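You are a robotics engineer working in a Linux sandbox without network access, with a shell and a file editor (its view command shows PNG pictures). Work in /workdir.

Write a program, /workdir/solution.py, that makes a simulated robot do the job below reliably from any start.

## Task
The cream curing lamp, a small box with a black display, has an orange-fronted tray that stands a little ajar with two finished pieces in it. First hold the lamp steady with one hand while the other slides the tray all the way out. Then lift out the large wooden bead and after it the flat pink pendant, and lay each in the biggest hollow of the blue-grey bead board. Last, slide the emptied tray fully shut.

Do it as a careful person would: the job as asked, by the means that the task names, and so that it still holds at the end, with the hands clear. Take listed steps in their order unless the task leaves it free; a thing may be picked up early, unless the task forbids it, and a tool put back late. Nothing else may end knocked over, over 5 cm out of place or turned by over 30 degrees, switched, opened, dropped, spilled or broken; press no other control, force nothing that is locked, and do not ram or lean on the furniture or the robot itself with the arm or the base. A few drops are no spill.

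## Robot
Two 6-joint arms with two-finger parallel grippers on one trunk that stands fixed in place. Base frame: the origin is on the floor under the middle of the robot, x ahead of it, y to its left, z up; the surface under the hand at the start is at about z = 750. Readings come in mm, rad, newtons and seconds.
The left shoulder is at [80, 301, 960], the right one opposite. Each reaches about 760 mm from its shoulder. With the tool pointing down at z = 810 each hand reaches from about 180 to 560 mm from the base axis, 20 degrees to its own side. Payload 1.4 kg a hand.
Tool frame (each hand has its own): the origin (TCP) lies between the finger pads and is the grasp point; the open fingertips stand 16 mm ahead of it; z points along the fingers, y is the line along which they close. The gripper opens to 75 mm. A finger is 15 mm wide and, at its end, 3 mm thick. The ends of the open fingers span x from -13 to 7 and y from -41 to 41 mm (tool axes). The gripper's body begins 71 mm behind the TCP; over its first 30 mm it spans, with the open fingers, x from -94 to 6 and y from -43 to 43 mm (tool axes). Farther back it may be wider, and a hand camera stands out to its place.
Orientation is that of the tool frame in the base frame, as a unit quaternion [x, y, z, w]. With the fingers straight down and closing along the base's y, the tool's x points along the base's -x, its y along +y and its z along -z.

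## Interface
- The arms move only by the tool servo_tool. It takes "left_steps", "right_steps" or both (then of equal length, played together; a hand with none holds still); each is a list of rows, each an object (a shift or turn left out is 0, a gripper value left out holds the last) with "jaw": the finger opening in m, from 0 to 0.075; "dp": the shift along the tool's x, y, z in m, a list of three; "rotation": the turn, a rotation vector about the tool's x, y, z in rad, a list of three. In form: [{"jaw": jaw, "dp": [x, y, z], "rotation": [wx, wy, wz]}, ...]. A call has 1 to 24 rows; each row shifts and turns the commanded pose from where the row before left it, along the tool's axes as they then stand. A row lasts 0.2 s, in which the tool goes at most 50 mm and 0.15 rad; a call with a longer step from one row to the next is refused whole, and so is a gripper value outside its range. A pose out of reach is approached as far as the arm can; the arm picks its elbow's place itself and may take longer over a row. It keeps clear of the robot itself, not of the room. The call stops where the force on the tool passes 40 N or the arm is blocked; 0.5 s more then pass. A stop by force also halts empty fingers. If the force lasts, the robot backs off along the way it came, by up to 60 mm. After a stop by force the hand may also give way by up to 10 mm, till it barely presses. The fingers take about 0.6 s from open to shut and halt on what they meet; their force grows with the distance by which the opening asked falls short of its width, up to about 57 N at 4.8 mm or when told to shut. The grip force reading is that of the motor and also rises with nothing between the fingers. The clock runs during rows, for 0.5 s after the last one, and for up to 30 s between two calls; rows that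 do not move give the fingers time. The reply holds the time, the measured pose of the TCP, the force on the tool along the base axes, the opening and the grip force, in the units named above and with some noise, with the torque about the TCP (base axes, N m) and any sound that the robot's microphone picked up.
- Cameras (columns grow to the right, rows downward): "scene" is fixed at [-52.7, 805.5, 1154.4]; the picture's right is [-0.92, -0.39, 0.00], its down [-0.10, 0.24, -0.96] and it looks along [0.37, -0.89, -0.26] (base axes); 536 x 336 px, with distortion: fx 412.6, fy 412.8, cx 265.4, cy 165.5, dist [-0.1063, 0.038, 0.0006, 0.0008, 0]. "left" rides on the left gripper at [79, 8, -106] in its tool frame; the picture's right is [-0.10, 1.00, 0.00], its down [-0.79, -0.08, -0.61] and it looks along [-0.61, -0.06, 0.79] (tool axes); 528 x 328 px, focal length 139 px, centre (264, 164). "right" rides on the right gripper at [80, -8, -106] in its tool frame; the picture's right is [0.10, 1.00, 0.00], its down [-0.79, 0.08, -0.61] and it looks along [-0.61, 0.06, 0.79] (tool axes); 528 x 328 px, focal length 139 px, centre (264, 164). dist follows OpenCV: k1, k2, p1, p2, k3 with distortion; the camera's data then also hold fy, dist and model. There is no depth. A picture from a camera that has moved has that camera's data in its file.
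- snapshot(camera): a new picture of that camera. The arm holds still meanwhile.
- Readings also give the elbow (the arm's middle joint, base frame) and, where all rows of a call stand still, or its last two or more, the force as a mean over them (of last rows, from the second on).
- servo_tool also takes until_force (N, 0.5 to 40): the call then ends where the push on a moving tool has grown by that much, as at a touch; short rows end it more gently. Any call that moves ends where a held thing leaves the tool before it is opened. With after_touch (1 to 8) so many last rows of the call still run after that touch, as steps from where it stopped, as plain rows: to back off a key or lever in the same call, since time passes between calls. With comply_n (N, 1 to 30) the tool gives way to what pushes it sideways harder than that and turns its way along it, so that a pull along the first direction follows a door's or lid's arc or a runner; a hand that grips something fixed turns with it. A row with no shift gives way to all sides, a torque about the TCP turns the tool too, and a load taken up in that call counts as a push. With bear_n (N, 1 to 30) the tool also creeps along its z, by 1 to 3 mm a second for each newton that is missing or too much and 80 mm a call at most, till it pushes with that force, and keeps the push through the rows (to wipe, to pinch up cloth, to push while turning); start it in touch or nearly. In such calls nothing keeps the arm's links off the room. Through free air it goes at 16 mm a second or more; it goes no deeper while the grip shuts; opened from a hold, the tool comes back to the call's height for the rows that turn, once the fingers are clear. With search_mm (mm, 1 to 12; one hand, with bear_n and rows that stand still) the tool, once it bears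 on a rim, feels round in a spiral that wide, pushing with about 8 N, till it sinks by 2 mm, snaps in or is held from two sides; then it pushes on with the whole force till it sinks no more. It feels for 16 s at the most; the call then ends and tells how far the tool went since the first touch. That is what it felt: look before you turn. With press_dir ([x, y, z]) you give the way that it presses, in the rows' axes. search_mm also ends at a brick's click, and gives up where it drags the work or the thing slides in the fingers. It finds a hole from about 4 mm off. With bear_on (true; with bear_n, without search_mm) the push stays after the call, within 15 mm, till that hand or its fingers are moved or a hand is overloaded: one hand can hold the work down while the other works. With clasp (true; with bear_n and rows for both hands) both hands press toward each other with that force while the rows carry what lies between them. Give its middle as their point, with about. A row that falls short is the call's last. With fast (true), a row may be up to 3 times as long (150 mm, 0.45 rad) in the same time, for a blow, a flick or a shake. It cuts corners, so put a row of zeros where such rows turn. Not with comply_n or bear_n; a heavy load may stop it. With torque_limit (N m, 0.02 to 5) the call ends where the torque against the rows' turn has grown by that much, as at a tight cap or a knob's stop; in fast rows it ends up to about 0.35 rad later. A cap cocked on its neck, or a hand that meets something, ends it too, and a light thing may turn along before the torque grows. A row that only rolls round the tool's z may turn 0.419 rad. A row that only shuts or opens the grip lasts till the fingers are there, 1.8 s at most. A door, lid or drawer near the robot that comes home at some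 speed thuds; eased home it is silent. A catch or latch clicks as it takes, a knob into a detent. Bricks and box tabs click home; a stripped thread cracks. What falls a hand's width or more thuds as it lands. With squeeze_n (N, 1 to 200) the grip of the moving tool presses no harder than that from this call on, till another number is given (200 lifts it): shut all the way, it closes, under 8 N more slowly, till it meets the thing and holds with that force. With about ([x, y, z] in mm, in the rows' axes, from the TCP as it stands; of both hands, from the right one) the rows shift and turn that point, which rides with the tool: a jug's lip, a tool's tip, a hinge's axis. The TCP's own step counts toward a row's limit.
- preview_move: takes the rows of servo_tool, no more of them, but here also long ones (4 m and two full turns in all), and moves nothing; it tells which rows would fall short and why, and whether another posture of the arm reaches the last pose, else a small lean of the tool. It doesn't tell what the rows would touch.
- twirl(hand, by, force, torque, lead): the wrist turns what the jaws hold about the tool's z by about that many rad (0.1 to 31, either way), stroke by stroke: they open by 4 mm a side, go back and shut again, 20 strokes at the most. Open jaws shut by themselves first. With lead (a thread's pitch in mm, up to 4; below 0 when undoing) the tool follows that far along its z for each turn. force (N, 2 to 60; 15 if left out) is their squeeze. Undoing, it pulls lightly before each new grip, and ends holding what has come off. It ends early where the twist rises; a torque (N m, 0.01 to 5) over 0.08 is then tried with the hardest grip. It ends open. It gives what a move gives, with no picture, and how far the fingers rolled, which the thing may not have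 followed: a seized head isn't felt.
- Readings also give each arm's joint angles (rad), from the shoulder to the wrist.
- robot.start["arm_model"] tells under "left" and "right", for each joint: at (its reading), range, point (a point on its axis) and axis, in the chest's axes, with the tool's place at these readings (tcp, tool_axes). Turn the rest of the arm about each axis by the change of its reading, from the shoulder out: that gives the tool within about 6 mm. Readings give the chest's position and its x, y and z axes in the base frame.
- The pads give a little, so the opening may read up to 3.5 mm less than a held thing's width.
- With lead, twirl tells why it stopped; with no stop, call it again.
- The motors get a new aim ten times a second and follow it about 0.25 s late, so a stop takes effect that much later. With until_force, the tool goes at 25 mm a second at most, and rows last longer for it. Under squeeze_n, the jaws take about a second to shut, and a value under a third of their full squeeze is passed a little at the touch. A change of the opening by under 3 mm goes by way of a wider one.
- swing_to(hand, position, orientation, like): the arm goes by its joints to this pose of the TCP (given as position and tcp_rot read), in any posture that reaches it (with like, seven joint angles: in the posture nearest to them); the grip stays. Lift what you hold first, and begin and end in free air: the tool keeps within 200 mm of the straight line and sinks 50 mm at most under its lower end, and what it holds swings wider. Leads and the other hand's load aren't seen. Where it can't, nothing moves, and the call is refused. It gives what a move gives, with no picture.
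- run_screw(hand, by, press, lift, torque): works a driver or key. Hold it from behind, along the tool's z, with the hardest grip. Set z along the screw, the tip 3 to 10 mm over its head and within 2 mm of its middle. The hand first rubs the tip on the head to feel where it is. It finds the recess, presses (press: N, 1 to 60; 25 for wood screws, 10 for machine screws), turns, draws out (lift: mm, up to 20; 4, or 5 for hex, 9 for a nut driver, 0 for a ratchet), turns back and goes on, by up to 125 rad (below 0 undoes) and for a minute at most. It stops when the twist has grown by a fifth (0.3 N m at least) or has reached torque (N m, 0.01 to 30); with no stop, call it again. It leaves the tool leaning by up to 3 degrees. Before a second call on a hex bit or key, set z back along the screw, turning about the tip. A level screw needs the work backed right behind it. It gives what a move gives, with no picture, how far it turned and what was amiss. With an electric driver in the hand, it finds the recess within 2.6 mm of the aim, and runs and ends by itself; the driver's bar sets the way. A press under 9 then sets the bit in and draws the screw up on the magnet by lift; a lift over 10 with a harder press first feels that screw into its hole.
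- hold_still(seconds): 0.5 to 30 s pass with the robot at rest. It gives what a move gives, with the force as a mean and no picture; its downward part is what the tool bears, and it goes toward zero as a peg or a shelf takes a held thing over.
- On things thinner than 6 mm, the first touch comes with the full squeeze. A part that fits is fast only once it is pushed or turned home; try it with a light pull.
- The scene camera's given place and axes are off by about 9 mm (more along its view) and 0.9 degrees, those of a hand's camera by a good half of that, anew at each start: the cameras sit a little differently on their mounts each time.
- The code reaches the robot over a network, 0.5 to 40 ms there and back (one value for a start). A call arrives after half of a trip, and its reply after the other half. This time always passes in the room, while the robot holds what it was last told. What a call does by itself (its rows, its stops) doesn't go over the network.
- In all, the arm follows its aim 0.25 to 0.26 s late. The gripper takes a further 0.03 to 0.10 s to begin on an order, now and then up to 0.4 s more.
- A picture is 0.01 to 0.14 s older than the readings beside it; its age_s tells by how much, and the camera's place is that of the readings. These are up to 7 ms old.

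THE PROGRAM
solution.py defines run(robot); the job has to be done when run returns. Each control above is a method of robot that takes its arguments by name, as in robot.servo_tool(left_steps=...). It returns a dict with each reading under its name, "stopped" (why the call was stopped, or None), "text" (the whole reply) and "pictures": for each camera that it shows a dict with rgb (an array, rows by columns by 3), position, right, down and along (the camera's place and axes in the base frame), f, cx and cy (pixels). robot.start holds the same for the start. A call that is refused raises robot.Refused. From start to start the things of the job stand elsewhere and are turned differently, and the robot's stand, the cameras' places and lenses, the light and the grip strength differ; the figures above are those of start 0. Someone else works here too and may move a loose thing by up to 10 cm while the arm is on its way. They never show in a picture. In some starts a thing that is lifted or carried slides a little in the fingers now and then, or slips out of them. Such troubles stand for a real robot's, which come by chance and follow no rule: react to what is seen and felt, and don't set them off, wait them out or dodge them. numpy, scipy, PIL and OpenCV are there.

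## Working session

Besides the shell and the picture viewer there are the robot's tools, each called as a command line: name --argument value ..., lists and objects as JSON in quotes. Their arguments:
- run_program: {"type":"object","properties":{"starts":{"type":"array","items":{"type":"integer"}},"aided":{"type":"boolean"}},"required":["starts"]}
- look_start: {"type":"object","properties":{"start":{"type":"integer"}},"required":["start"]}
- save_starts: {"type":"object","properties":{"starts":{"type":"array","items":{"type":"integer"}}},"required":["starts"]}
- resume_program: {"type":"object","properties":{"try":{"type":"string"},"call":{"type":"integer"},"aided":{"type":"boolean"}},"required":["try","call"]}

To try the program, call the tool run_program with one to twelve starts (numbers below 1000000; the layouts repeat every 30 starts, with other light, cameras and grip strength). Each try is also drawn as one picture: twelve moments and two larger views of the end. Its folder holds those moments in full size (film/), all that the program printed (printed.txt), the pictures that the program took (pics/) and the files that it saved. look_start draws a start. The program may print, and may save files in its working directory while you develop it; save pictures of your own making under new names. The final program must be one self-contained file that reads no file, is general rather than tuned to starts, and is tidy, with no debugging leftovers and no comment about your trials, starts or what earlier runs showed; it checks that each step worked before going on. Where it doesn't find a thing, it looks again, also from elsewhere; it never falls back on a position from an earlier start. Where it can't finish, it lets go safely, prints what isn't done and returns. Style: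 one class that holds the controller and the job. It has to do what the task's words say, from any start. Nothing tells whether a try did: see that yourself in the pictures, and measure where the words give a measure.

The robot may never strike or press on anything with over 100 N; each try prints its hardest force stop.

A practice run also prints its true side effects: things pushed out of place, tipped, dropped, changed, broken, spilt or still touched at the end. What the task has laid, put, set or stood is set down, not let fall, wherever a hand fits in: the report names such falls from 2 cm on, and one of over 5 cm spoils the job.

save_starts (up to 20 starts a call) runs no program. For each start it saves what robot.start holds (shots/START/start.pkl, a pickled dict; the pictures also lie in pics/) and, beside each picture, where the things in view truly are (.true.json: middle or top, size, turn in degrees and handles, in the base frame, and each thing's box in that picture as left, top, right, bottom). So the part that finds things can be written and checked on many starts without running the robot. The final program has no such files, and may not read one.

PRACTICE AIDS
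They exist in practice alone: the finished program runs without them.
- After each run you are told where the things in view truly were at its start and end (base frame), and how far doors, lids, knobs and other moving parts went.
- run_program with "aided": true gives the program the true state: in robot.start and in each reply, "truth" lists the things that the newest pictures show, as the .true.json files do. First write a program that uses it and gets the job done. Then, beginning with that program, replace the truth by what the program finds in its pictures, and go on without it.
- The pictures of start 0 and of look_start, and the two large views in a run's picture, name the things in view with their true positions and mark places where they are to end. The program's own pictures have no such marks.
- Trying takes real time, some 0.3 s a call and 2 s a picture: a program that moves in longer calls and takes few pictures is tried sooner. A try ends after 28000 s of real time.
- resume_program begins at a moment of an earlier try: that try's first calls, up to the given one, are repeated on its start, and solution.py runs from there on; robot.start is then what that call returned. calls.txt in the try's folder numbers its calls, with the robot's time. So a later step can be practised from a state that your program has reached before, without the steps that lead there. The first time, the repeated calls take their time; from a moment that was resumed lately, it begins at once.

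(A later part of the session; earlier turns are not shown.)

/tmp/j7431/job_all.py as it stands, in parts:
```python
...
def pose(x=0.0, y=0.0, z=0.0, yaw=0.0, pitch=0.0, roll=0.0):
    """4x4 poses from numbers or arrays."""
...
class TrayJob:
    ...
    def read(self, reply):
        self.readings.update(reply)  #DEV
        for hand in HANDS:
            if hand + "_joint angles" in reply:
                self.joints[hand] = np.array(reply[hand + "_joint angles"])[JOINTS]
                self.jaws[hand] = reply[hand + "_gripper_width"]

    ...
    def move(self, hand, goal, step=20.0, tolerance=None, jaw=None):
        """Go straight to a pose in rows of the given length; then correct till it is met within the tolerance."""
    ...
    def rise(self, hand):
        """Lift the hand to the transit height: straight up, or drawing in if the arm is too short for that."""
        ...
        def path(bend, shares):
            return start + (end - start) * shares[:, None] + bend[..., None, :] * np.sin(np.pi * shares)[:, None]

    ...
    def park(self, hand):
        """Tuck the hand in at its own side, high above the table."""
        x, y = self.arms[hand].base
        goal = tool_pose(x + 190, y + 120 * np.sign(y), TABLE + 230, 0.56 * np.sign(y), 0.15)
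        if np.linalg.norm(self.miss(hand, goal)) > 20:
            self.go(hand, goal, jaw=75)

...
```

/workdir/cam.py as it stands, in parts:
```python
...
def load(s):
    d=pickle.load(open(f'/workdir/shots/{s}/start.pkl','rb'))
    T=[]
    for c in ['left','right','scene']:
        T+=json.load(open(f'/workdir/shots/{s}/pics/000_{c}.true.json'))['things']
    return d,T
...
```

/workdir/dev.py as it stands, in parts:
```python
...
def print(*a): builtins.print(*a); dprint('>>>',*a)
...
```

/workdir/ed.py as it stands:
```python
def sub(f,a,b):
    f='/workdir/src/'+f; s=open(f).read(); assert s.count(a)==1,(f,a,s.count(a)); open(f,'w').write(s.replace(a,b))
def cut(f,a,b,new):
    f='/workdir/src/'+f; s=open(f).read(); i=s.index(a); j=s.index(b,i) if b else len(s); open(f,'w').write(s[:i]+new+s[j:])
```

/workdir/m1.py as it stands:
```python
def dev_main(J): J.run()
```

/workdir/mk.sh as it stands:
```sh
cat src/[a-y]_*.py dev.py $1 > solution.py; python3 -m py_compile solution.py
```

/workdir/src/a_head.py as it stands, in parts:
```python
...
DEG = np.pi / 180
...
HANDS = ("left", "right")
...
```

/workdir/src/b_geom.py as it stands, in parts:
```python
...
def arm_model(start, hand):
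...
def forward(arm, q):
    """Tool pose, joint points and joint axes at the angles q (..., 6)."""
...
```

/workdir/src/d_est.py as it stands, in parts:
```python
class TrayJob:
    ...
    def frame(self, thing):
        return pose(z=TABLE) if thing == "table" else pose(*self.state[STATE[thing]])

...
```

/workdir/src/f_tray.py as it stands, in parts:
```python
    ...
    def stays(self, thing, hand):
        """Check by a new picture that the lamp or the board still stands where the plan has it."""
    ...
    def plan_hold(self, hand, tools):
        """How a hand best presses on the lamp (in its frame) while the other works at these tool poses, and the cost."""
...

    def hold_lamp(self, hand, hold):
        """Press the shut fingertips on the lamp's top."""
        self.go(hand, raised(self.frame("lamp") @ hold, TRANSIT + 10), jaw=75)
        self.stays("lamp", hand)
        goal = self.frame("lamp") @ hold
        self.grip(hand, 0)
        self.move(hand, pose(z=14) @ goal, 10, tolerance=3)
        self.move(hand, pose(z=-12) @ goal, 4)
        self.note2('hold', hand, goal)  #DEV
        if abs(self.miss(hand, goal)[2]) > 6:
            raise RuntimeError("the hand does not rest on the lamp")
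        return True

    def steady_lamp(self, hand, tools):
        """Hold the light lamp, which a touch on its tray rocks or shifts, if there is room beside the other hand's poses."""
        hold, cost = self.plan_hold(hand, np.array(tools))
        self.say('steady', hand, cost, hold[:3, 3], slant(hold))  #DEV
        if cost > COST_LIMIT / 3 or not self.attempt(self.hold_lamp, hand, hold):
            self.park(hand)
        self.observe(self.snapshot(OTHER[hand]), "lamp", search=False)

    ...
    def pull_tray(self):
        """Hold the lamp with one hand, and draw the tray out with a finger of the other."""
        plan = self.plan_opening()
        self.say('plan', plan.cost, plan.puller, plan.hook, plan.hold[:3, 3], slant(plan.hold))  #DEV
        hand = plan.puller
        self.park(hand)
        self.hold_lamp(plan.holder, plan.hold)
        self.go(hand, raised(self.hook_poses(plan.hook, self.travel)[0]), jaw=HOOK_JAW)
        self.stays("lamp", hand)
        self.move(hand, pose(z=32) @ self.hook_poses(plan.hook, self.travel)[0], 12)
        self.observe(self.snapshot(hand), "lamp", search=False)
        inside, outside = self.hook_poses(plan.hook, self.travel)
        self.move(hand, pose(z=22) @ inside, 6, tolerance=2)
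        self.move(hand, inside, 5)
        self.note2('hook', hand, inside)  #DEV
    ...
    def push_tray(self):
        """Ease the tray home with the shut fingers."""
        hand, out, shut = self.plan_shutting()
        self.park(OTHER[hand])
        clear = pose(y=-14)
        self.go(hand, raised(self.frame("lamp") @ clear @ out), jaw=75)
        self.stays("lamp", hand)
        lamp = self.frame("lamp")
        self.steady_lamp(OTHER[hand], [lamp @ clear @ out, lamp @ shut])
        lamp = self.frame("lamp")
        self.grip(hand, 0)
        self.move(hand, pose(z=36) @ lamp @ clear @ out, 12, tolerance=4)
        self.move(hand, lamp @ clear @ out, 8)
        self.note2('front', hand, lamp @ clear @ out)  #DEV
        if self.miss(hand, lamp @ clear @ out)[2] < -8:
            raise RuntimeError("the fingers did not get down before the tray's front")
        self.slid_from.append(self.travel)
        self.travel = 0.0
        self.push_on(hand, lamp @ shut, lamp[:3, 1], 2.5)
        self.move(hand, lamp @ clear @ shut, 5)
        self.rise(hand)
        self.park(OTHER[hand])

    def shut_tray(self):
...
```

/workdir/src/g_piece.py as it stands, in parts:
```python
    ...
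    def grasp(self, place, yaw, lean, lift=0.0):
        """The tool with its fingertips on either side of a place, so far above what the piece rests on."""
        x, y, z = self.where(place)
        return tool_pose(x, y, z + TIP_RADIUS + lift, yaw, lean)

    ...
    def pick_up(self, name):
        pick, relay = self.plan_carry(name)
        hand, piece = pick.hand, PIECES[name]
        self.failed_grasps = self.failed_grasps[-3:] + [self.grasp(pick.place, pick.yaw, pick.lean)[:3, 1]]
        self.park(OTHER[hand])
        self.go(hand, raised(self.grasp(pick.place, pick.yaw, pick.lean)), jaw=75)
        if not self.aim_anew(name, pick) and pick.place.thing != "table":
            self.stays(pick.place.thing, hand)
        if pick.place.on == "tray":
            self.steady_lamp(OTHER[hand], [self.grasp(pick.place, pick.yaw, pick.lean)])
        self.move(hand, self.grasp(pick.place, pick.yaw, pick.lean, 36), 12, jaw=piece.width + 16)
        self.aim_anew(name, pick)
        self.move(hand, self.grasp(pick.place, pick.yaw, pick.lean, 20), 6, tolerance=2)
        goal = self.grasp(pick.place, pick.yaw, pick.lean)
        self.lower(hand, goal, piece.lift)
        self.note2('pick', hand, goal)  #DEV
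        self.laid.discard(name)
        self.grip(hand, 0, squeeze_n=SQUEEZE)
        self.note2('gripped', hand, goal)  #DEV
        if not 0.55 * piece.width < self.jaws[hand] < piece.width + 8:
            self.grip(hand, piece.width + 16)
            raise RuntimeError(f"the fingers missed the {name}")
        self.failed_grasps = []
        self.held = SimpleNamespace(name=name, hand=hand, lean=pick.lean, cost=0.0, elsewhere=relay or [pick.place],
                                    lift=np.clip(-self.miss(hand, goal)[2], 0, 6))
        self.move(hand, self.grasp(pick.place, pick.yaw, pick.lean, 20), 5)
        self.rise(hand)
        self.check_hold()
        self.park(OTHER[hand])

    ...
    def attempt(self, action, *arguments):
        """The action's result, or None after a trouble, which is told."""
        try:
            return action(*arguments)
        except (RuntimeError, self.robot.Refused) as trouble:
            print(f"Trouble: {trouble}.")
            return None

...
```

```bash
cd /workdir && cat src/b_geom.py; sed -n 1,75p src/d_est.py
```

```text
# ---------------------------------------------------------------- geometry

def pose(x=0.0, y=0.0, z=0.0, yaw=0.0, pitch=0.0, roll=0.0):
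    """4x4 poses from numbers or arrays."""
    v = np.stack(np.broadcast_arrays(x, y, z, yaw, pitch, roll), -1).astype(float)
    frames = np.zeros(v.shape[:-1] + (4, 4))
    turns = Rotation.from_euler("ZYX", v[..., 3:].reshape(-1, 3)).as_matrix()
    frames[..., :3, :3] = turns.reshape(v.shape[:-1] + (3, 3))
    frames[..., :3, 3] = v[..., :3]
    frames[..., 3, 3] = 1.0
    return frames


def from_axes(axes, origin):
    frame = pose(*origin)
    frame[:3, :3] = Rotation.from_matrix(np.transpose(axes)).as_matrix()
    return frame


def from_twist(twist):
    return from_axes(Rotation.from_rotvec(twist[3:6]).as_matrix().T, twist[:3])


def twist_between(a, b):
    """Shift and rotation vector that lead from pose a to pose b, in a's axes."""
    step = np.linalg.solve(a, b)
    return np.r_[step[:3, 3], Rotation.from_matrix(step[:3, :3]).as_rotvec()]


def carry(frame, points):
    """Points given in a frame (or in a stack of frames), expressed in its parent."""
    points = np.asarray(points, float)
    origin = frame[..., :3, 3]
    return points @ np.swapaxes(frame[..., :3, :3], -1, -2) + (origin[..., None, :] if points.ndim > 1 else origin)


def local(frame, points):
    return (np.asarray(points, float) - frame[:3, 3]) @ frame[:3, :3]


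def wrap(angle):
    return (angle + np.pi) % (2 * np.pi) - np.pi


def within(area, x, y, grow=0.0):
    return (x > area[0] - grow) & (x < area[1] + grow) & (y > area[2] - grow) & (y < area[3] + grow)


def block(area, bottom, top):
    return np.array([[area[0], area[2], bottom], [area[1], area[3], top]])


def resting(on, thing, x, y, z):
    """A place for a piece: what it lies on, and where in that thing's frame."""
    return SimpleNamespace(on=on, thing=thing, at=np.array([x, y, z], float), loop=None, room=None)


def slid(box, travel):
    return box - [0.0, travel, 0.0]


def box_distance(points, box, rounding=0.0):
    """Signed distance of points from a box with rounded edges."""
    out = np.abs(points - box.mean(0)) - ((box[1] - box[0]) / 2 - rounding)
    return np.linalg.norm(np.maximum(out, 0), axis=-1) + np.minimum(out.max(-1), 0) - rounding


def behind_box(points, eye, box):
    """Whether the box stands between each point and the eye."""
    ray = eye - points + 1e-9
    a, b = (box[0] - points) / ray, (box[1] - points) / ray
    enter, leave = np.minimum(a, b).max(-1), np.maximum(a, b).min(-1)
    return (enter < leave) & (leave > 0.01) & (enter < 1)


# ---------------------------------------------------------------- arms

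def arm_model(start, hand):
    model = start["arm_model"][hand]
    chest = from_axes(start["chest axes"], start["chest position"])
    points = carry(chest, np.array(model["point"])[JOINTS])
    axes = np.array(model["axis"])[JOINTS] @ chest[:3, :3].T
    axes /= np.linalg.norm(axes, axis=1, keepdims=True)
    screws = np.zeros((6, 4, 4))
    screws[:, :3, :3] = np.cross(np.eye(3), axes[:, None])
    screws[:, :3, 3] = np.cross(points, axes)
    return SimpleNamespace(at=np.array(model["at"])[JOINTS], limits=np.array(model["range"])[JOINTS].T,
                           points=points, axes=axes, screws=screws, base=points[0, :2],
                           tool=chest @ from_axes(model["tool_axes"], model["tcp"]))


def forward(arm, q):
    """Tool pose, joint points and joint axes at the angles q (..., 6)."""
    frame = np.broadcast_to(np.eye(4), q.shape[:-1] + (4, 4))
    points, axes = [], []
    for i, screw in enumerate(arm.screws):
        points.append(carry(frame, arm.points[i]))
        axes.append(frame[..., :3, :3] @ arm.axes[i])
        angle = (q[..., i] - arm.at[i])[..., None, None]
        frame = frame @ (np.eye(4) + np.sin(angle) * screw + (1 - np.cos(angle)) * (screw @ screw))
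    return frame @ arm.tool, np.stack(points, -2), np.stack(axes, -2)


def inverse(arm, goal, q=None, margin=0.0):
    """Joint angles for tool poses (..., 4, 4), and how far they miss."""
    if q is None:
        wrist = carry(goal, WRIST)[..., :2] - arm.base
        azimuth = np.arctan2(wrist[..., 1], wrist[..., 0])
        roll = wrap(azimuth - np.arctan2(-goal[..., 1, 0], -goal[..., 0, 0]))
        q = np.zeros(azimuth.shape + (6,)) + [0.0, 0.6, 1.3, 1.1, np.pi / 2, 0.0]
        q[..., 0], q[..., 5] = azimuth * arm.axes[0, 2], roll * arm.axes[0, 2]
    for _ in range(14):
        q = np.clip(q, arm.limits[0] + margin, arm.limits[1] - margin)
        tool, points, axes = forward(arm, q)
        turn = np.cross(tool[..., :3, :3], goal[..., :3, :3], axis=-2).sum(-1) / 2
        error = np.concatenate([goal[..., :3, 3] - tool[..., :3, 3], 200 * turn], -1)
        rows = np.concatenate([np.cross(axes, tool[..., None, :3, 3] - points), 200 * axes], -1)
        step = np.linalg.solve(rows @ np.swapaxes(rows, -1, -2) + 60 * np.eye(6), rows @ error[..., None])[..., 0]
        reached, q = q, q + step / np.maximum(1, np.abs(step).max(-1, keepdims=True) / 0.4)
    return reached, np.linalg.norm(error, axis=-1)


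def joint_lags(arm, q):
    """By how much the joints trail their command: by friction, either way, and by the arm's weight."""
    reach = np.linalg.norm(forward(arm, q)[0][:2, 3] - arm.base)
    drag = np.array([0.2, 0.15 + reach / 900, 0.05 + reach / 1600, 0.2, 0.25, 0.25])
    sag = np.array([0.0, 0.0, -reach / 2500, 0.0, 0.0, 0.0])
    return drag * DEG, sag * DEG


def joint_errors(arm, q):
    """Covariance of errors of the joints that turn the tool by some degrees, yet shift it by millimetres only."""
    tool, points, axes = forward(arm, q)
    shifts = np.cross(axes, tool[:3, 3] - points) / 7.0
    return np.linalg.inv(shifts @ shifts.T + np.eye(6) / (2 * DEG) ** 2)


def eased(steps):
    """Shares of a way of so many steps that set off and arrive slowly."""
    return (1 - np.cos(np.linspace(0, np.pi, int(1.3 * steps) + 2)[1:])) / 2


# Tool frame: the wrist centre, and the middle of the rounded fingertips.
WRIST = (-44.0, 0.0, -166.0)
TIP = (1.5, 0.0, 11.0)
TIP_RADIUS = 5.0
# Sections of a finger: z, x of its sloping edge, thickness.
FINGER = np.array([[16, -1, 2.5], [12, -4.2, 3], [4, -11.6, 4.2], [-6, -20.2, 5.8], [-16, -29.3, 8],
                   [-26, -39, 12], [-40, -60, 18], [-50, -90, 23], [-68, -90, 30]])
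# Spheres (x, y, z, radius) that cover the gripper's body, the wrist and the camera.
HAND_SPHERES = np.array([[x, y, -73, 24] for x in (-72, -44, -16) for y in (-32, 0, 32)]
                        + [[-44, 0, -115, 35], [-44, 0, -150, 35], [10, 0, -133, 14], [35, 0, -133, 14],
                           [58, 0, -133, 14], [82, 0, -122, 27]], float)
ARM_RADII = np.r_[HAND_SPHERES[:, 3], 40, 40, 40, 52, 42, 42, 42, 48, 42, 44]


def finger_points(jaw, count=16):
    """Points along the four long edges of both fingers, shaped (2, n, 3)."""
    z = 16 - 84 * np.linspace(0, 1, count) ** 1.7
    slope, thick = (np.interp(-z, -FINGER[:, 0], FINGER[:, i]) for i in (1, 2))
    flat = np.interp(z, [12, 16], [7, 4])
    finger = np.vstack([np.c_[x, jaw / 2 + y, z] for x in (flat, slope) for y in (0 * z, thick)])
    return np.stack([finger, finger * [1, -1, 1]])


def arm_spheres(arm, q):
    """Centres of the spheres, of ARM_RADII, that cover an arm but for its fingertips."""
    tool, points, axes = forward(arm, q)
    shoulder, elbow, pitch = (points[..., i, :] for i in (1, 2, 3))
    links = [a + t * (b - a) for a, b in ((shoulder, elbow), (elbow, pitch)) for t in (0.25, 0.5, 0.75, 1.0)]
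    motors = [carry(tool, WRIST) + reach * axes[..., 4, :] for reach in (0.0, 50.0)]
    return np.concatenate([carry(tool, HAND_SPHERES[:, :3]), np.stack(links + motors, -2)], -2)


def tool_pose(x, y, z, yaw, lean=0.0, tilt=0.0, point=TIP):
    """The tool with a point of it at x, y, z: fingers down, camera looking toward yaw, leaning that way."""
    return pose(x, y, z, yaw, -lean, tilt) @ np.diag([-1.0, 1, -1, 1]) @ pose(*(-np.array(point)))


def raised(goal, height=TRANSIT):
    """The tool straight above a pose, with its fingertips at that height."""
    return pose(z=height - carry(goal, TIP)[..., 2]) @ goal


def slant(goal):
    return np.arccos(np.clip(-goal[..., 2, 2], -1, 1))


def crowding(gap, wanted):
    """Cost of a clearance: none from the wanted gap on, too much at touch."""
    return 1.5 * COST_LIMIT * (np.maximum(wanted - gap, 0) / wanted) ** 2


def arm_gap(spheres, others):
    """Least distance of an arm from the other in one or more postures; the robot keeps more room round the wrists."""
    radii, others = ARM_RADII + np.r_[np.zeros(len(ARM_RADII) - 3), 18, 18, 18], others.reshape(-1, 3)
    squares = (spheres ** 2).sum(-1)[..., None] + (others ** 2).sum(-1) - 2 * spheres @ others.T
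    return (np.sqrt(np.maximum(squares, 0)) - radii[:, None] - np.resize(radii, len(others))).min((-1, -2))


class TrayJob:
    """The two-arm controller and the job."""

    def __init__(self, robot):
        self.robot = robot
        self.readings = {}  #DEV
        self.joints, self.jaws = {}, {}
        self.read(robot.start)
        self.arms = {hand: arm_model(robot.start, hand) for hand in HANDS}
        self.rng = np.random.default_rng(0)
        self.state = np.zeros(42)
        self.covariance = np.zeros((42, 42))
        self.mounts = {}
        for camera, picture in robot.start["pictures"].items():
            spread = np.r_[6, 6, 10, [0.8 * DEG] * 3] if camera == "scene" else np.r_[4, 4, 7, [0.4 * DEG] * 3]
            self.covariance[STATE[camera], STATE[camera]] = np.diag(spread ** 2)
            self.mounts[camera] = camera_pose(picture)
        for hand, arm in self.arms.items():
            self.mounts[hand] = np.linalg.solve(forward(arm, self.joints[hand])[0], self.mounts[hand])
            self.covariance[STATE[hand + " joints"], STATE[hand + " joints"]] = joint_errors(arm, self.joints[hand])
        self.found = set()
        self.travel = 0.0
        self.first_pictures = robot.start["pictures"]
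        self.hints = {"lamp": [], "board": []}
        self.command = dict.fromkeys(HANDS)
        self.sides = {hand: np.zeros(6) for hand in HANDS}
        self.margin = 18.0
        self.slid_from = []
        self.jammed = False
        self.pieces = {}
        self.laid = set()
        self.failed_grasps = []
        self.held = None

    # ------------------------------------------------------------ readings

    def call(self, name, **arguments):
        reply = getattr(self.robot, name)(**arguments)
        self.read(reply)
        return reply

    def read(self, reply):
        self.readings.update(reply)  #DEV
        for hand in HANDS:
            if hand + "_joint angles" in reply:
                self.joints[hand] = np.array(reply[hand + "_joint angles"])[JOINTS]
                self.jaws[hand] = reply[hand + "_gripper_width"]

    def offsets(self, hand):
        return self.state[STATE[hand + " joints"]]

    def angles(self, hand):
        """The true joint angles, as far as they are known."""
        return self.joints[hand] + self.offsets(hand)

    def tool(self, hand):
        return forward(self.arms[hand], self.angles(hand))[0]

    def frame(self, thing):
        return pose(z=TABLE) if thing == "table" else pose(*self.state[STATE[thing]])

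    # ------------------------------------------------------------ seeing

    def eye(self, view, state=None):
        """The pose of the camera that took a view."""
        state = self.state if state is None else state
        mount = self.mounts[view.camera] @ pose(*state[STATE[view.camera]])
        if view.camera == "scene":
            return mount
        return forward(self.arms[view.camera], view.joints + state[STATE[view.camera + " joints"]])[0] @ mount

    def snapshot(self, camera):
        if camera in HANDS and self.joints[camera][2] < 1.5 * STRETCHED:
```

```bash
cd /workdir && cat > t52.py <<'E'
"""per run: lamp movement & plug change with the notes in between"""
import pickle,sys,glob,os,numpy as np
np.set_printoptions(suppress=True,precision=1)
for d in sorted(glob.glob('runs/0*')):
  if int(d[5:8])<int(sys.argv[1]) or not os.path.exists(d+'/log.pkl'): continue
  log=pickle.load(open(d+'/log.pkl','rb')); P=None; L=None; tags=[]; out=[]; ptags=[]
  for i,(n,k,r) in enumerate(log):
    if n=='note' and k['tag'] in('hold','hook','pick','front'): tags.append(k['tag']); ptags.append(k['tag'])
    if isinstance(r,dict) and r.get('pictures'):
        T={t['name']:t for t in r.get('truth',[]) or []}
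        if 'uv resin lamp' in T:
            l=np.array([*T['uv resin lamp']['centre'][:2],T['uv resin lamp']['yaw']])
            if L is not None and np.abs(l-L).max()>=1: out.append('L%s[%s]'%(''.join('%+d'%x for x in l-L),','.join(tags)))
            L=l; tags=[]
        if 'uv resin lamp plug' in T:
            p=np.array([*T['uv resin lamp plug']['centre'],T['uv resin lamp plug']['yaw']/4])
            if P is not None and np.abs(p-P).max()>=3: out.append('PLUG%d[%s]'%(np.abs(p-P).max(),','.join(ptags)))
            P=p; ptags=[]
  print(d[5:],' '.join(out))
E
python3 t52.py 15 | cut -c1-200
```

```text
017_start0 
017_start1 
017_start20 
017_start27 
018_start10 
018_start11 
018_start3 
018_start4 L+0+1+0[hook]
018_start6 L+0+0-1[hook] L+0+0+1[pick]
018_start7 
018_start8 L-1+1+1[hold] L+0-1+0[hook] L+0-1+0[pick] L+0+1+0[front]
018_start9 
019_start13 L-1+0+0[pick] PLUG35[pick] L+0+0-1[front] PLUG86[front]
019_start14 L+1+0+0[hold]
019_start15 L+1-1+0[front]
019_start16 
019_start17 
019_start18 L+0-1+0[hold]
019_start19 
019_start6 
020_start13 L+0+0+1[front] PLUG28[front] L+0-1+0[front] L-1+0+0[front]
020_start14 L+1+0+0[hold] L+0+0-1[pick] PLUG77[pick]
020_start21 L+0+0+1[pick] PLUG6[pick] L+0+1+0[pick] L+0+0+1[pick] L+1+0+0[pick] L+0+1+0[pick]
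020_start22 PLUG40[hook] L-9-7+4[front] PLUG3[front] L-8-6-2[front] PLUG4[front] L-7-5-1[front] PLUG5[front] L-2-3-1[front] L-1-3-2[front]
020_start23 
020_start24 
020_start25 
020_start26 
029_start12 
029_start14 L+1+0+0[hold]
029_start2 
029_start21 
029_start25 L+1+0+0[front]
029_start28 
029_start29 
030_start0 
030_start14 L+1+0+0[hold] PLUG7[front]
030_start20 
030_start21 
030_start25 
030_start27 PLUG67[front]
030_start28 
030_start5 L+1+0+0[hook] PLUG4[hook]
```

```bash
cd /workdir && sh mk.sh m1.py && cat > t53.py <<'E'
import pickle,glob,numpy as np,sys
src=''.join(open(f).read() for f in ('src/a_head.py','src/b_geom.py')); exec(src)
np.set_printoptions(suppress=True,precision=2,linewidth=200)
X=[];Y=[];H=[]
for d in sorted(glob.glob('runs/030*')+glob.glob('runs/029*')):
    log=pickle.load(open(d+'/log.pkl','rb')); mv=pickle.load(open(d+'/moves.pkl','rb'))
    arms={h:arm_model(log[0][2],h) for h in HANDS}; x=[];y=[]
    for m in mv:
        r=log[m['i']][2]; h=m['hand']
        if h+'_contact_force' not in r or m['held']: continue
        tool,pts,ax=forward(arms[h],m['q'])
        F=np.array(r[h+'_contact_force']);T=np.array(r[h+'_torque'])
        tau=np.cross(ax,(tool[:3,3]-pts)/1000)@F+ax@T
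        x.append(m['c']-m['q']);y.append(-tau)
        if i:=(m['i']+1<len(log) and log[m['i']+1][0]=='note' and log[m['i']+1][1]['tag']=='hold'):
            print(d[5:],h,'dq',(m['c']-m['q'])/DEG,'tau',-tau,'F',F)
    x=np.array(x);y=np.array(y);X.append(x);Y.append(y)
    print(d[5:],'K',np.array([np.polyfit(x[:,j],y[:,j],1)[0] for j in range(6)]))
X=np.vstack(X);Y=np.vstack(Y)
for j in range(6):
    p=np.polyfit(X[:,j],Y[:,j],1); print(j,p,np.std(Y[:,j]-np.polyval(p,X[:,j])),np.std(Y[:,j]),np.corrcoef(X[:,j],Y[:,j])[0,1])
E
python3 t53.py
```

```text
029_start12 right dq [ 0.13  1.52  0.64 -0.31 -0.37  0.25] tau [ 0.02  1.63  0.84  0.11  0.08 -0.03] F [-0.5 -0.4  3. ]
029_start12 right dq [-0.02  1.42  0.61 -0.68  0.15  0.23] tau [-0.34  2.51  1.39  0.32  0.26 -0.04] F [-0.9  0.1  4.4]
029_start12 right dq [-0.22  1.28  1.13 -0.67  0.04 -0.21] tau [ 0.71  3.09  2.29  0.97  0.02 -0.26] F [2.8 0.6 4.9]
029_start12 right dq [-0.41  1.26  0.99 -1.19 -0.04 -0.42] tau [-0.13  2.44  1.74  0.72  0.12 -0.21] F [1.1 1.2 3.9]
029_start12 K [19.44 21.73 80.31  3.61  4.28 12.1 ]
029_start14 left dq [ 0.12  1.43  1.57 -2.08  0.7  -0.21] tau [0.7  4.61 4.1  1.83 0.02 0.06] F [ 7.3 -0.6  8. ]
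029_start14 left dq [ 0.36  1.32  1.45 -1.91  1.    0.27] tau [ 1.05  4.39  3.36  1.32  0.29 -0.28] F [4.6 0.3 7.5]
029_start14 left dq [ 0.03  1.35  1.14 -1.83  0.41  0.02] tau [ 0.67  3.96  3.22  1.28  0.03 -0.03] F [ 5.  -0.1  7.1]
029_start14 left dq [ 0.18  1.54  0.94 -1.86  0.3  -0.03] tau [0.28 4.61 4.09 1.96 0.03 0.08] F [ 8.2 -1.7  7.9]
029_start14 K [ 59.14  27.01  40.26 -15.63   6.86   7.28]
029_start2 right dq [ 0.03  1.67  1.   -1.56  0.73 -0.17] tau [ 0.16  2.76  1.92  0.26  0.34 -0.13] F [1.  0.6 6.6]
029_start2 right dq [ 0.17  2.06  0.65 -1.79  0.25 -0.28] tau [ 0.55  3.97  3.17  0.85  0.32 -0.24] F [3.5 2.3 8.4]
029_start2 K [ 26.8   26.5   91.41 -11.58   6.43  12.71]
029_start21 left dq [-0.15  1.11  1.47 -1.89  0.41  0.05] tau [-0.09  2.52  1.14 -0.34  0.36 -0.03] F [-1.1  0.6  6.6]
029_start21 left dq [ 0.26  1.18  1.53 -1.83  0.31  0.49] tau [ 0.58  2.67  2.11  0.51 -0.04 -0.07] F [ 2.7 -0.6  5.9]
029_start21 left dq [ 0.33  1.4   1.28 -1.88  0.53  0.05] tau [ 0.62  4.15  4.04  1.5   0.18 -0.29] F [ 5.6 -3.2  8.5]
029_start21 left dq [ 0.    1.65  0.65 -1.46 -0.17 -0.42] tau [-0.35  2.42  1.46  0.01  0.35 -0.08] F [ 0.  -1.   5.8]
029_start21 left dq [ 0.14  1.46  1.13 -1.65  0.22  0.16] tau [-0.16  2.81  1.78  0.14  0.36 -0.11] F [ 0.3 -0.8  6.6]
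029_start21 left dq [ 0.09  0.94  1.48 -1.6  -0.04  0.1 ] tau [ 0.48  3.33  2.53  0.5   0.11 -0.19] F [ 2.3 -0.8  7.7]
029_start21 left dq [ 0.3   0.93  1.51 -1.97  0.14  0.32] tau [ 0.79  2.72  2.17  0.53 -0.08 -0.08] F [ 3.  -0.3  6. ]
029_start21 left dq [-0.07  0.87  1.48 -1.61 -0.18 -0.33] tau [ 0.04  2.36  1.78  0.35  0.17 -0.18] F [ 1.5 -1.4  5.3]
029_start21 left dq [ 0.11  1.1   1.59 -1.91  0.31  0.24] tau [ 0.62  2.8   1.93  0.27  0.06 -0.06] F [2.  0.1 6.4]
029_start21 left dq [ 0.12  1.15  1.4  -1.73  0.42  0.13] tau [ 0.13  3.07  2.35  0.51  0.33 -0.19] F [ 2.3 -1.7  6.8]
029_start21 left dq [-0.01  0.73  1.6  -1.66  0.33 -0.22] tau [ 0.34  2.58  2.31  0.77  0.17 -0.2 ] F [ 3.2 -1.9  5.3]
029_start21 left dq [ 0.17  1.08  1.38 -1.34  0.62 -0.25] tau [ 0.98  3.68  3.53  1.4   0.04 -0.32] F [ 6.1 -2.7  7.1]
029_start21 left dq [ 0.05  0.78  1.72 -1.63  0.02 -0.05] tau [ 0.41  3.64  4.01  1.85  0.2  -0.29] F [ 7.  -4.9  6.6]
029_start21 K [ 29.74  40.01  98.83 -21.35   3.35   5.81]
029_start25 right dq [ 0.09  1.7   0.94 -1.12  0.14 -0.16] tau [-0.48  1.77 -0.72 -1.6   0.62 -0.09] F [-8.2 -5.6  5.1]
029_start25 left dq [ 0.21  1.54  0.75 -1.22  0.45  0.25] tau [ 0.74  3.19  2.43  0.98  0.18 -0.21] F [4.  0.3 5.4]
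029_start25 left dq [ 0.14  0.57  0.83 -0.56 -0.09  0.49] tau [ 0.31  1.19  0.44 -0.18 -0.03  0.05] F [-1.   0.9  2.7]
029_start25 right dq [ 0.21  1.28  1.16 -1.42  0.79  0.16] tau [ 1.15  3.54  2.85  1.28 -0.14 -0.12] F [4.2 0.8 5.6]
029_start25 right dq [ 0.08  1.48  1.6  -2.18  0.1  -0.27] tau [ 1.23  4.72  3.63  1.59 -0.23 -0.07] F [4.6 1.2 7.6]
029_start25 K [ 35.51  29.73  68.34 -15.11   3.12  14.94]
029_start28 right dq [ 0.27  0.71  1.77 -1.17  0.56  0.12] tau [ 1.11  4.07  3.98  2.28 -0.24 -0.  ] F [8.4 3.3 5.8]
029_start28 left dq [ 0.04  1.05  1.52 -1.38  0.41 -0.32] tau [ 0.81  2.72  2.46  1.38 -0.03 -0.33] F [ 5.7 -0.7  3.9]
029_start28 right dq [ 0.11  1.8   0.89 -1.51  0.75  0.17] tau [ 0.31  3.34  1.82  0.3   0.08 -0.03] F [-0.7 -1.   6.1]
029_start28 K [ 26.68   4.45  53.46 -25.98  -1.07   9.29]
029_start29 left dq [ 0.42  1.73  1.58 -2.89  0.79 -0.07] tau [ 0.36  2.93  2.14 -0.12  0.51 -0.1 ] F [ 0.2  1.  10.8]
029_start29 left dq [ 0.15  2.07  1.13 -2.51  0.3   0.18] tau [ 0.46  2.85  1.87 -0.23  0.24  0.05] F [-0.3  1.8 10.3]
029_start29 left dq [ 0.31  1.6   1.66 -2.76  0.94  0.29] tau [ 0.72  2.46  1.72 -0.15  0.13  0.04] F [0.8 2.3 8.4]
029_start29 left dq [ 0.49  1.4   1.54 -2.41  0.54  0.28] tau [ 1.11  2.84  2.91  0.59  0.07 -0.02] F [3.6 2.8 8.9]
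029_start29 K [35.99 24.55 67.77 -2.33  8.18 12.74]
030_start0 right dq [ 0.34  1.49  1.25 -1.67  0.37  0.44] tau [ 0.33  3.78  2.85  1.19  0.13 -0.07] F [2.6 2.1 6.1]
030_start0 left dq [-0.02  2.39  0.59 -2.06  0.66 -0.17] tau [ 0.73  2.28  1.34 -0.17  0.21 -0.07] F [-0.4  2.   7.1]
030_start0 left dq [ 0.24  1.68  1.1  -1.98  0.34 -0.23] tau [ 0.74  2.74  2.5   0.64  0.22 -0.15] F [3.8 1.2 6.4]
030_start0 left dq [ 0.26  2.34  0.49 -1.77  0.41  0.07] tau [ 0.4   2.61  1.67  0.02  0.31 -0.03] F [0.7 0.9 6.8]
030_start0 right dq [ 0.12  1.37  1.19 -1.54  0.43 -0.13] tau [ 0.3   3.07  2.31  0.93  0.1  -0.19] F [2.1 1.9 5.1]
030_start0 K [38.16 30.1  53.51  5.97  8.14 10.4 ]
030_start14 left dq [ 0.17  1.98  0.46 -1.43 -0.04 -0.08] tau [ 0.42  3.33  1.82  0.14 -0.04 -0.01] F [-0.4  0.9  6.8]
030_start14 left dq [ 0.49  1.58  0.82 -1.58  1.12  0.33] tau [ 1.35  3.67  2.73  1.04  0.09 -0.19] F [3.6 1.3 6.3]
030_start14 left dq [ 0.23  1.49  0.68 -1.09 -0.09  0.25] tau [-0.02  2.93  1.94  0.47  0.18 -0.1 ] F [ 1.6 -0.6  5.7]
030_start14 left dq [-0.06  1.25  1.66 -2.15  0.96 -0.29] tau [ 0.51  4.59  4.16  1.92  0.18 -0.07] F [ 8.  -1.4  7.9]
030_start14 K [42.7  33.84 90.84 -0.35  8.63 11.4 ]
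030_start20 right dq [ 0.03  1.59  1.1  -2.15  0.11 -0.24] tau [ 0.45  2.68  2.04  0.16  0.24 -0.1 ] F [ 0.  -1.5  9.5]
030_start20 right dq [-0.1   1.64  1.09 -1.94 -0.48 -0.28] tau [-0.64  2.79  2.34  0.28 -0.12  0.1 ] F [-1.9  0.9 10.3]
030_start20 K [ 31.78  13.12  69.53 -15.73   1.26  10.8 ]
030_start21 left dq [-0.02  1.12  1.21 -1.63  0.42 -0.1 ] tau [ 0.12  2.35  1.78  0.35  0.29 -0.18] F [ 1.4 -1.   5.4]
030_start21 left dq [ 0.03  1.5   0.82 -1.51  0.03  0.09] tau [ 0.37  2.37  1.73  0.29  0.06 -0.1 ] F [ 1.6 -0.4  5.5]
030_start21 left dq [ 0.11  1.68  0.68 -1.65  0.32  0.27] tau [ 0.04  1.78  0.21 -0.73  0.16  0.13] F [-2.6  2.4  5.1]
030_start21 left dq [ 0.19  1.83  0.79 -1.85  0.81  0.27] tau [ 0.69  2.93  1.8   0.11  0.12 -0.11] F [1.7 0.4 6.6]
030_start21 K [35.84 20.78 63.81  9.11  6.43 13.85]
030_start25 right dq [ 0.43  1.56  0.52 -1.19  0.77 -0.14] tau [ 1.33  4.53  4.06  2.11 -0.17 -0.15] F [7.2 2.9 6.8]
030_start25 K [ 26.09   7.19  77.46 -19.01  -0.06   8.31]
030_start27 right dq [-0.27  2.1   1.61 -3.12 -0.14 -0.29] tau [-0.48  3.84  2.92  0.35 -0.23  0.06] F [-1.9  0.  12.9]
030_start27 right dq [-0.25  2.    1.39 -2.72  0.23 -0.29] tau [-0.72  2.95  1.93  0.05 -0.12  0.03] F [-3.  -0.3 10.2]
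030_start27 K [ 34.94  22.16  75.3  -13.12   1.82  11.26]
030_start28 right dq [-0.24  1.37  0.81 -0.71  0.21 -0.42] tau [ 0.55  3.55  3.45  1.83 -0.08 -0.2 ] F [6.8 3.2 5.3]
030_start28 left dq [ 0.14  1.8   0.43 -1.35  0.97 -0.17] tau [ 0.92  3.95  2.96  1.21  0.25 -0.29] F [4.7 0.  6.6]
030_start28 right dq [ 0.11  1.04  1.65 -1.76  0.38 -0.33] tau [ 0.23  2.92  1.47  0.14  0.19 -0.05] F [-1.1 -1.2  5.5]
030_start28 K [ 22.29   7.24  84.57 -34.97   6.07  12.66]
030_start5 right dq [-0.29  2.3   0.83 -2.12 -0.35 -0.44] tau [-0.49  2.55  1.17 -0.12 -0.07 -0.01] F [-3.7 -0.7  8.9]
030_start5 right dq [-0.13  2.01  1.28 -2.78  0.65 -0.21] tau [ 0.21  3.04  2.28  0.42  0.31 -0.13] F [-0.5 -0.8  9.6]
030_start5 K [67.83 31.36 83.01  3.3  11.11  3.09]
0 [33.91 -0.  ] 0.35757418342905367 0.385602716932476 0.3742882586603583
1 [23.11  0.02] 0.9980992305044288 1.0488246535402215 0.30722800324798355
2 [66.59  0.03] 1.2796700643032444 1.4921366823696662 0.5143020071050749
3 [-9.83 -0.09] 1.1259057300356132 1.1303776258540628 -0.08886261837673487
4 [5.39 0.02] 0.15709481171306255 0.16041984343009227 0.20254507880446307
5 [10.48 -0.  ] 0.13653764859050602 0.14832662334772084 0.3906950421888523
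```

```bash
cd /workdir && python3 - <<'E'
from ed import *
sub('src/f_tray.py','''        self.stays("lamp", hand)
        lamp = self.frame("lamp")
        self.steady_lamp(OTHER[hand], [lamp @ clear @ out, lamp @ shut])
        lamp = self.frame("lamp")
''','''        self.stays("lamp", hand)
        lamp = self.frame("lamp")
''')
sub('src/f_tray.py','''        self.move(hand, lamp @ clear @ shut, 5)
        self.rise(hand)
        self.park(OTHER[hand])
''','''        self.move(hand, lamp @ clear @ shut, 5)
        self.rise(hand)
''')
sub('src/f_tray.py','''    def hold_lamp(self, hand, hold):
        """Press the shut fingertips on the lamp's top."""''','''    def hold_lamp(self, hand, hold, depth):
        """Press the shut fingertips on the lamp's top, by aiming that far below it."""''')
sub('src/f_tray.py','self.move(hand, pose(z=-12) @ goal, 4)','self.move(hand, pose(z=-depth) @ goal, 4)')
sub('src/f_tray.py','self.attempt(self.hold_lamp, hand, hold)','self.attempt(self.hold_lamp, hand, hold, 8)')
sub('src/f_tray.py','self.hold_lamp(plan.holder, plan.hold)','self.hold_lamp(plan.holder, plan.hold, 12)')
sub('src/f_tray.py','''    def steady_lamp(self, hand, tools):
        """Hold the light lamp, which a touch on its tray rocks or shifts, if there is room beside the other hand's poses."""
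        hold, cost = self.plan_hold(hand, np.array(tools))''','''    def steady_lamp(self, hand, grasp):
        """Rest a hand on the light lamp, which a touch on its tray rocks, if there is room beside the other hand's grasp."""
        hold, cost = self.plan_hold(hand, grasp[None])''')
sub('src/g_piece.py','self.steady_lamp(OTHER[hand], [self.grasp(pick.place, pick.yaw, pick.lean)])','self.steady_lamp(OTHER[hand], self.grasp(pick.place, pick.yaw, pick.lean))')
E
sh mk.sh m1.py; sed -n 75,270p src/d_est.py
```

```text
        if camera in HANDS and self.joints[camera][2] < 1.5 * STRETCHED:
            self.call("hold_still", seconds=1.5)
        picture = self.call("snapshot", camera=camera)["pictures"][camera]
        if camera in HANDS:
            # The arm may have crept on since its last readings; the picture tells where to.
            tool = camera_pose(picture) @ np.linalg.inv(self.mounts[camera])
            self.joints[camera] = inverse(self.arms[camera], tool, self.joints[camera])[0]
        return self.make_view(camera, picture)

    def make_view(self, camera, picture):
        """Prepare a picture: calibrate on the open fingers in it, and mask what the arms hide."""
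        view = SimpleNamespace(camera=camera, picture=picture, channels=channels(picture["rgb"]),
                               joints=self.joints.get(camera))
        if camera in HANDS and self.jaws[camera] > 70:
            self.see_fingers(view)
        eye = self.eye(view)
        free = np.pad(np.ones(np.array(picture["rgb"].shape[:2]) - 6, np.float32), 3)
        rows, columns = np.indices(free.shape)
        rays = np.dstack([columns - picture["cx"], rows - picture["cy"], 0 * rows + picture["f"]])
        free[behind_box(carry(eye, 20 * rays), eye[:3, 3], BEAM + [[-10], [10]])] = 0.0
        for hand, arm in self.arms.items():
            for finger in finger_points(self.jaws[hand]):
                points = local(eye, carry(self.tool(hand), finger))
                if points[:, 2].min() > 15:
                    hull = cv2.convexHull(project(picture, points).round().astype(np.int32))
                    cv2.fillConvexPoly(free, hull, 0.0)
                    cv2.polylines(free, [hull], True, 0.0, 4 if hand == camera else 10)
            for centre, radius in zip(local(eye, arm_spheres(arm, self.angles(hand))), ARM_RADII):
                if centre[2] > max(1.3 * radius, 0.4 * np.linalg.norm(centre)):
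                    middle = project(picture, centre).round().astype(int).tolist()
                    cv2.circle(free, middle, round(radius * picture["f"] / centre[2]), 0.0, -1)
        view.free = free
        return view

    def see_fingers(self, view):
        """Correct a hand camera's mount by where the open fingers show."""
        def predict(state):
            return np.linalg.inv(self.mounts[view.camera] @ pose(*state[STATE[view.camera]]))

        frame, outline = predict(self.state), finger_outline(self.jaws[view.camera])
        if view.camera not in self.found:
            shifts = np.mgrid[-15:16:1.5, -15:16:1.5, -24:25:3].reshape(3, -1).T
            normals = edge_profiles(view, frame, "dark", outline[0][1], np.zeros(1))[1]
            pixels = project(view.picture, carry(frame, outline[0][1][:, :3]) + shifts[:, None])
            dark = cv2.GaussianBlur(np.maximum(view.channels["dark"], -0.65), (0, 0), 1)
            contrast = (sample(dark, pixels + 1.5 * normals) - sample(dark, pixels - 1.5 * normals)).mean(1)
            frame = pose(*shifts[contrast.argmax()]) @ frame
        fit = fit_outline(view, frame, lambda eye, fine: outline, (3, 2, 1.5, 1), (8, 1.5 * DEG), masked=False)
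        if fit.quality > 0.65:
            self.fuse(view, predict, fit)
            self.found.add(view.camera)

    def innovation(self, view, predict, fit, state):
        """How far the state's prediction lies from a fit, the derivative of that, and its noise."""
        residual = twist_between(fit.frame, predict(state))
        rows = np.array([twist_between(fit.frame, predict(state + step)) - residual for step in 1e-4 * np.eye(42)]).T / 1e-4
        wobble = rows[:, STATE[view.camera]] * np.r_[0.5, 0.5, 0.004 * np.linalg.norm(fit.frame[:3, 3]), [0.15 * DEG] * 3]
        return residual, rows, fit.covariance + wobble @ wobble.T

    def fuse(self, view, predict, fit):
        """One update of the iterated Kalman filter."""
        state = self.state
        for _ in range(3):
            residual, rows, noise = self.innovation(view, predict, fit, state)
            gain = self.covariance @ rows.T @ np.linalg.inv(rows @ self.covariance @ rows.T + noise)
            state = self.state - gain @ (residual + rows @ (self.state - state))
        keep = np.eye(42) - gain @ rows
        self.state, self.covariance = state, keep @ self.covariance @ keep.T + gain @ noise @ gain.T

    def fit_thing(self, view, thing, frame):
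        """Fit the lamp or the board from a first guess of its pose in the camera's axes."""
        spread = (12, 2.5 * DEG)
        if thing == "lamp":
            fit = fit_outline(view, frame, lamp_outline, (5, 3, 2, 1.5), spread)
            if fit.quality > 0.4:
                fit = fit_outline(view, fit.frame, lamp_outline, (2, 1.5, 1), spread, rough_travel(view, fit.frame))
        else:
            fit = fit_outline(view, frame, board_outline, (7, 5, 4, 3, 2, 1.5, 1), spread)
        fit.likeness = likeness(view, fit.frame, thing)
        quality, support, alike = (0.55, 40, 0.75) if thing == "lamp" else (0.7, 60, 0.35)
        eye = local(fit.frame @ pose(z=TOPS[thing]), (0, 0, 0))
        fit.grazing = eye[2] < 0.3 * np.linalg.norm(eye)
        fit.sure = fit.quality > quality and fit.support > support and fit.likeness > alike and not fit.grazing
        return fit

    def observe(self, view, thing, search=True):
        """Look for the lamp or the board in a view, first where it was; the fit, or None."""
        def predict(state):
            return np.linalg.solve(self.eye(view, state), pose(*state[part]))

        def surprise(fit):
            residual, rows, noise = self.innovation(view, predict, fit, self.state)
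            return residual @ np.linalg.solve(rows @ self.covariance @ rows.T + noise, residual)

        part, known, fit = STATE[thing], thing in self.found, None
        drift = np.diag(np.r_[0.3, 0.3, 0.1, 0.1 * DEG, 0.03 * DEG, 0.03 * DEG] ** 2)
        self.fits = []  #DEV
        if known:
            self.covariance[part, part] += drift
            fit = self.fit_thing(view, thing, predict(self.state))
            self.fits = [fit]  #DEV
            fit.d2 = surprise(fit)  #DEV
            if not (fit.sure or fit.quality > 0.7 and fit.support > 22 and not fit.grazing) or surprise(fit) > 25:
                # The play of the joints may have turned the camera by some degrees.
                turns = pose(pitch=[0.07, -0.07, 0, 0], roll=[0, 0, 0.07, -0.07]) if fit.expected > 35 else []
                fits = [fit] + [self.fit_thing(view, thing, turn @ predict(self.state)) for turn in turns]
                fit = max((fit for fit in fits if fit.sure or fit.quality > 0.8 and fit.support > 35 and not fit.grazing),
                          key=lambda fit: fit.support, default=None)
                if fit: fit.d2 = surprise(fit); self.fits.append(fit)  #DEV
        if fit is None and search:
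            top = TOPS[thing]
            centre, radius = (self.state[part][:2], 140.0) if known else ((430.0, 0.0), 480.0)
            plane = np.linalg.solve(self.eye(view), pose(*centre, TABLE + top))
            fits = [self.fit_thing(view, thing, plane @ match @ pose(z=-top))
                    for match in match_pattern(view, plane, thing, radius, 4)]
            self.fits += fits  #DEV
            for f in fits: f.d2 = surprise(f) if known else 0  #DEV
            self.hints[thing] += [(fit.support * fit.likeness, carry(self.eye(view), fit.frame[:3, 3])) for fit in fits]
            fit = max((fit for fit in fits if fit.sure), key=lambda fit: fit.support * fit.likeness, default=None)
        self.note(view, thing, fit)  #DEV
        if fit is None:
            return None
        if known and surprise(fit) > 25:
            # Allow for that play, and for a nudge of the thing; what is still a surprise has been moved.
            self.covariance[part, part] += 100 * drift
            if view.camera in HANDS:
                joints = STATE[view.camera + " joints"]
                self.covariance[joints, joints] += 0.2 * joint_errors(self.arms[view.camera], view.joints)
        if not known or surprise(fit) > 25:
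            if not fit.sure:
                return None
            if not known:
                lift, tilt = (1.5, 1.5 * DEG) if thing == "lamp" else (0.5, 0.2 * DEG)
                self.state[part] = 0, 0, TABLE, 0, 0, 0
                self.covariance[part, :] = self.covariance[:, part] = 0
                self.covariance[part, part] = np.diag(np.r_[0, 0, lift, 0, tilt, tilt] ** 2)
            seen = self.eye(view) @ fit.frame
            self.state[part][[0, 1, 3]] = *seen[:2, 3], np.arctan2(seen[1, 0], seen[0, 0])
            self.covariance[part, part] += np.diag(np.r_[60, 60, 0, 0.3, 0, 0] ** 2)
        self.fuse(view, predict, fit)
        self.found.add(thing)
        self.hints[thing].clear()
        if fit.travel is not None:
            self.travel = fit.travel
        return fit

    def resting_place(self, eye, point, name):
        """Where a piece lies that is seen from the eye toward a point: on the lamp, the tray, the board or the table."""
        levels = [("lamp top", "lamp", LAMP_TOP, [(-66, 66, -51, 51)]),
                  ("tray", "lamp", TRAY_FLOOR, [(PAN[0, 0], PAN[1, 0], PAN[0, 1] - self.travel, PAN[0, 1])]),
                  ("big hollow", "board", HOLLOW_FLOOR, [BIG_HOLLOW]), ("small hollow", "board", HOLLOW_FLOOR, SMALL_HOLLOWS),
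                  ("board top", "board", BOARD_TOP - 3 * (name == "bead"), [BOARD]), ("table", "table", 0.0, None)]
        for on, thing, height, areas in levels:
            a, b = local(self.frame(thing), [eye, point])
            x, y, _ = a + (b - a) * (height + PIECES[name].middle - a[2]) / (b[2] - a[2])
            if areas is None or any(within(area, x, y) for area in areas):
                return resting(on, thing, x, y, height)

    def where(self, place):
        return carry(self.frame(place.thing), place.at)

    def veiled(self, view, name, place):
        """Whether the orange front, which lends its colour to all behind it, covers some of a piece at that place."""
        disc = self.where(place) + circle(0, 0, 0.6 * PIECES[name].radius, PIECES[name].middle, 8)[:, :3]
        lamp = self.frame("lamp")
        return behind_box(local(lamp, disc), local(lamp, self.eye(view)[:3, 3]), slid(PANEL, self.travel) + [[-1], [1]]).any()

    def table_room(self, view, middle, radius, spared=0.0):
        """A function for how far points lie, seen from above, from the clutter that a view shows round a spot."""
        room = bare_table(view, np.linalg.solve(self.eye(view), pose(*middle)), radius, 2.5, spared)
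        return lambda points: map_coordinates(room, np.moveaxis((points - middle + radius)[..., 1::-1] / 2.5, -1, 0), order=1)

    def see_piece(self, view, name, near, radius):
        """The place of the piece that a view shows closest to a point, or None."""
        eye, places = self.eye(view), []
        plane = pose(*near) @ pose(z=PIECES[name].middle)

        def plane_at(place):
            return np.linalg.solve(eye, self.frame(place.thing) @ pose(*place.at) @ pose(z=PIECES[name].middle))

        for spot in colour_spots(view, np.linalg.solve(eye, plane), name, radius)[:40]:
            middle = measure_piece(view, plane_at(self.resting_place(eye[:3, 3], carry(plane, spot), name)), name)
            if middle is not None:
                place = self.resting_place(eye[:3, 3], carry(eye, middle), name)
                places += [place] * (not self.veiled(view, name, place))
        place = min(places, key=lambda place: np.linalg.norm(self.where(place) - near), default=None)
        if place and name == "pendant":
            place.loop = loop_heading(view, plane_at(place) @ pose(z=-2))
        self.note3(view, name, place, places, near, radius)  #DEV
        return place

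    def note(self, view, thing, fit): pass  #DEV
    def note3(self, *a): pass  #DEVTraceback (most recent call last):
  File "<stdin>", line 2, in <module>
  File "/workdir/ed.py", line 2, in sub
    f='/workdir/src/'+f; s=open(f).read(); assert s.count(a)==1,(f,a,s.count(a)); open(f,'w').write(s.replace(a,b))
                           ~~~~^^^
FileNotFoundError: [Errno 2] No such file or directory: '/workdir/src/src/f_tray.py'
```

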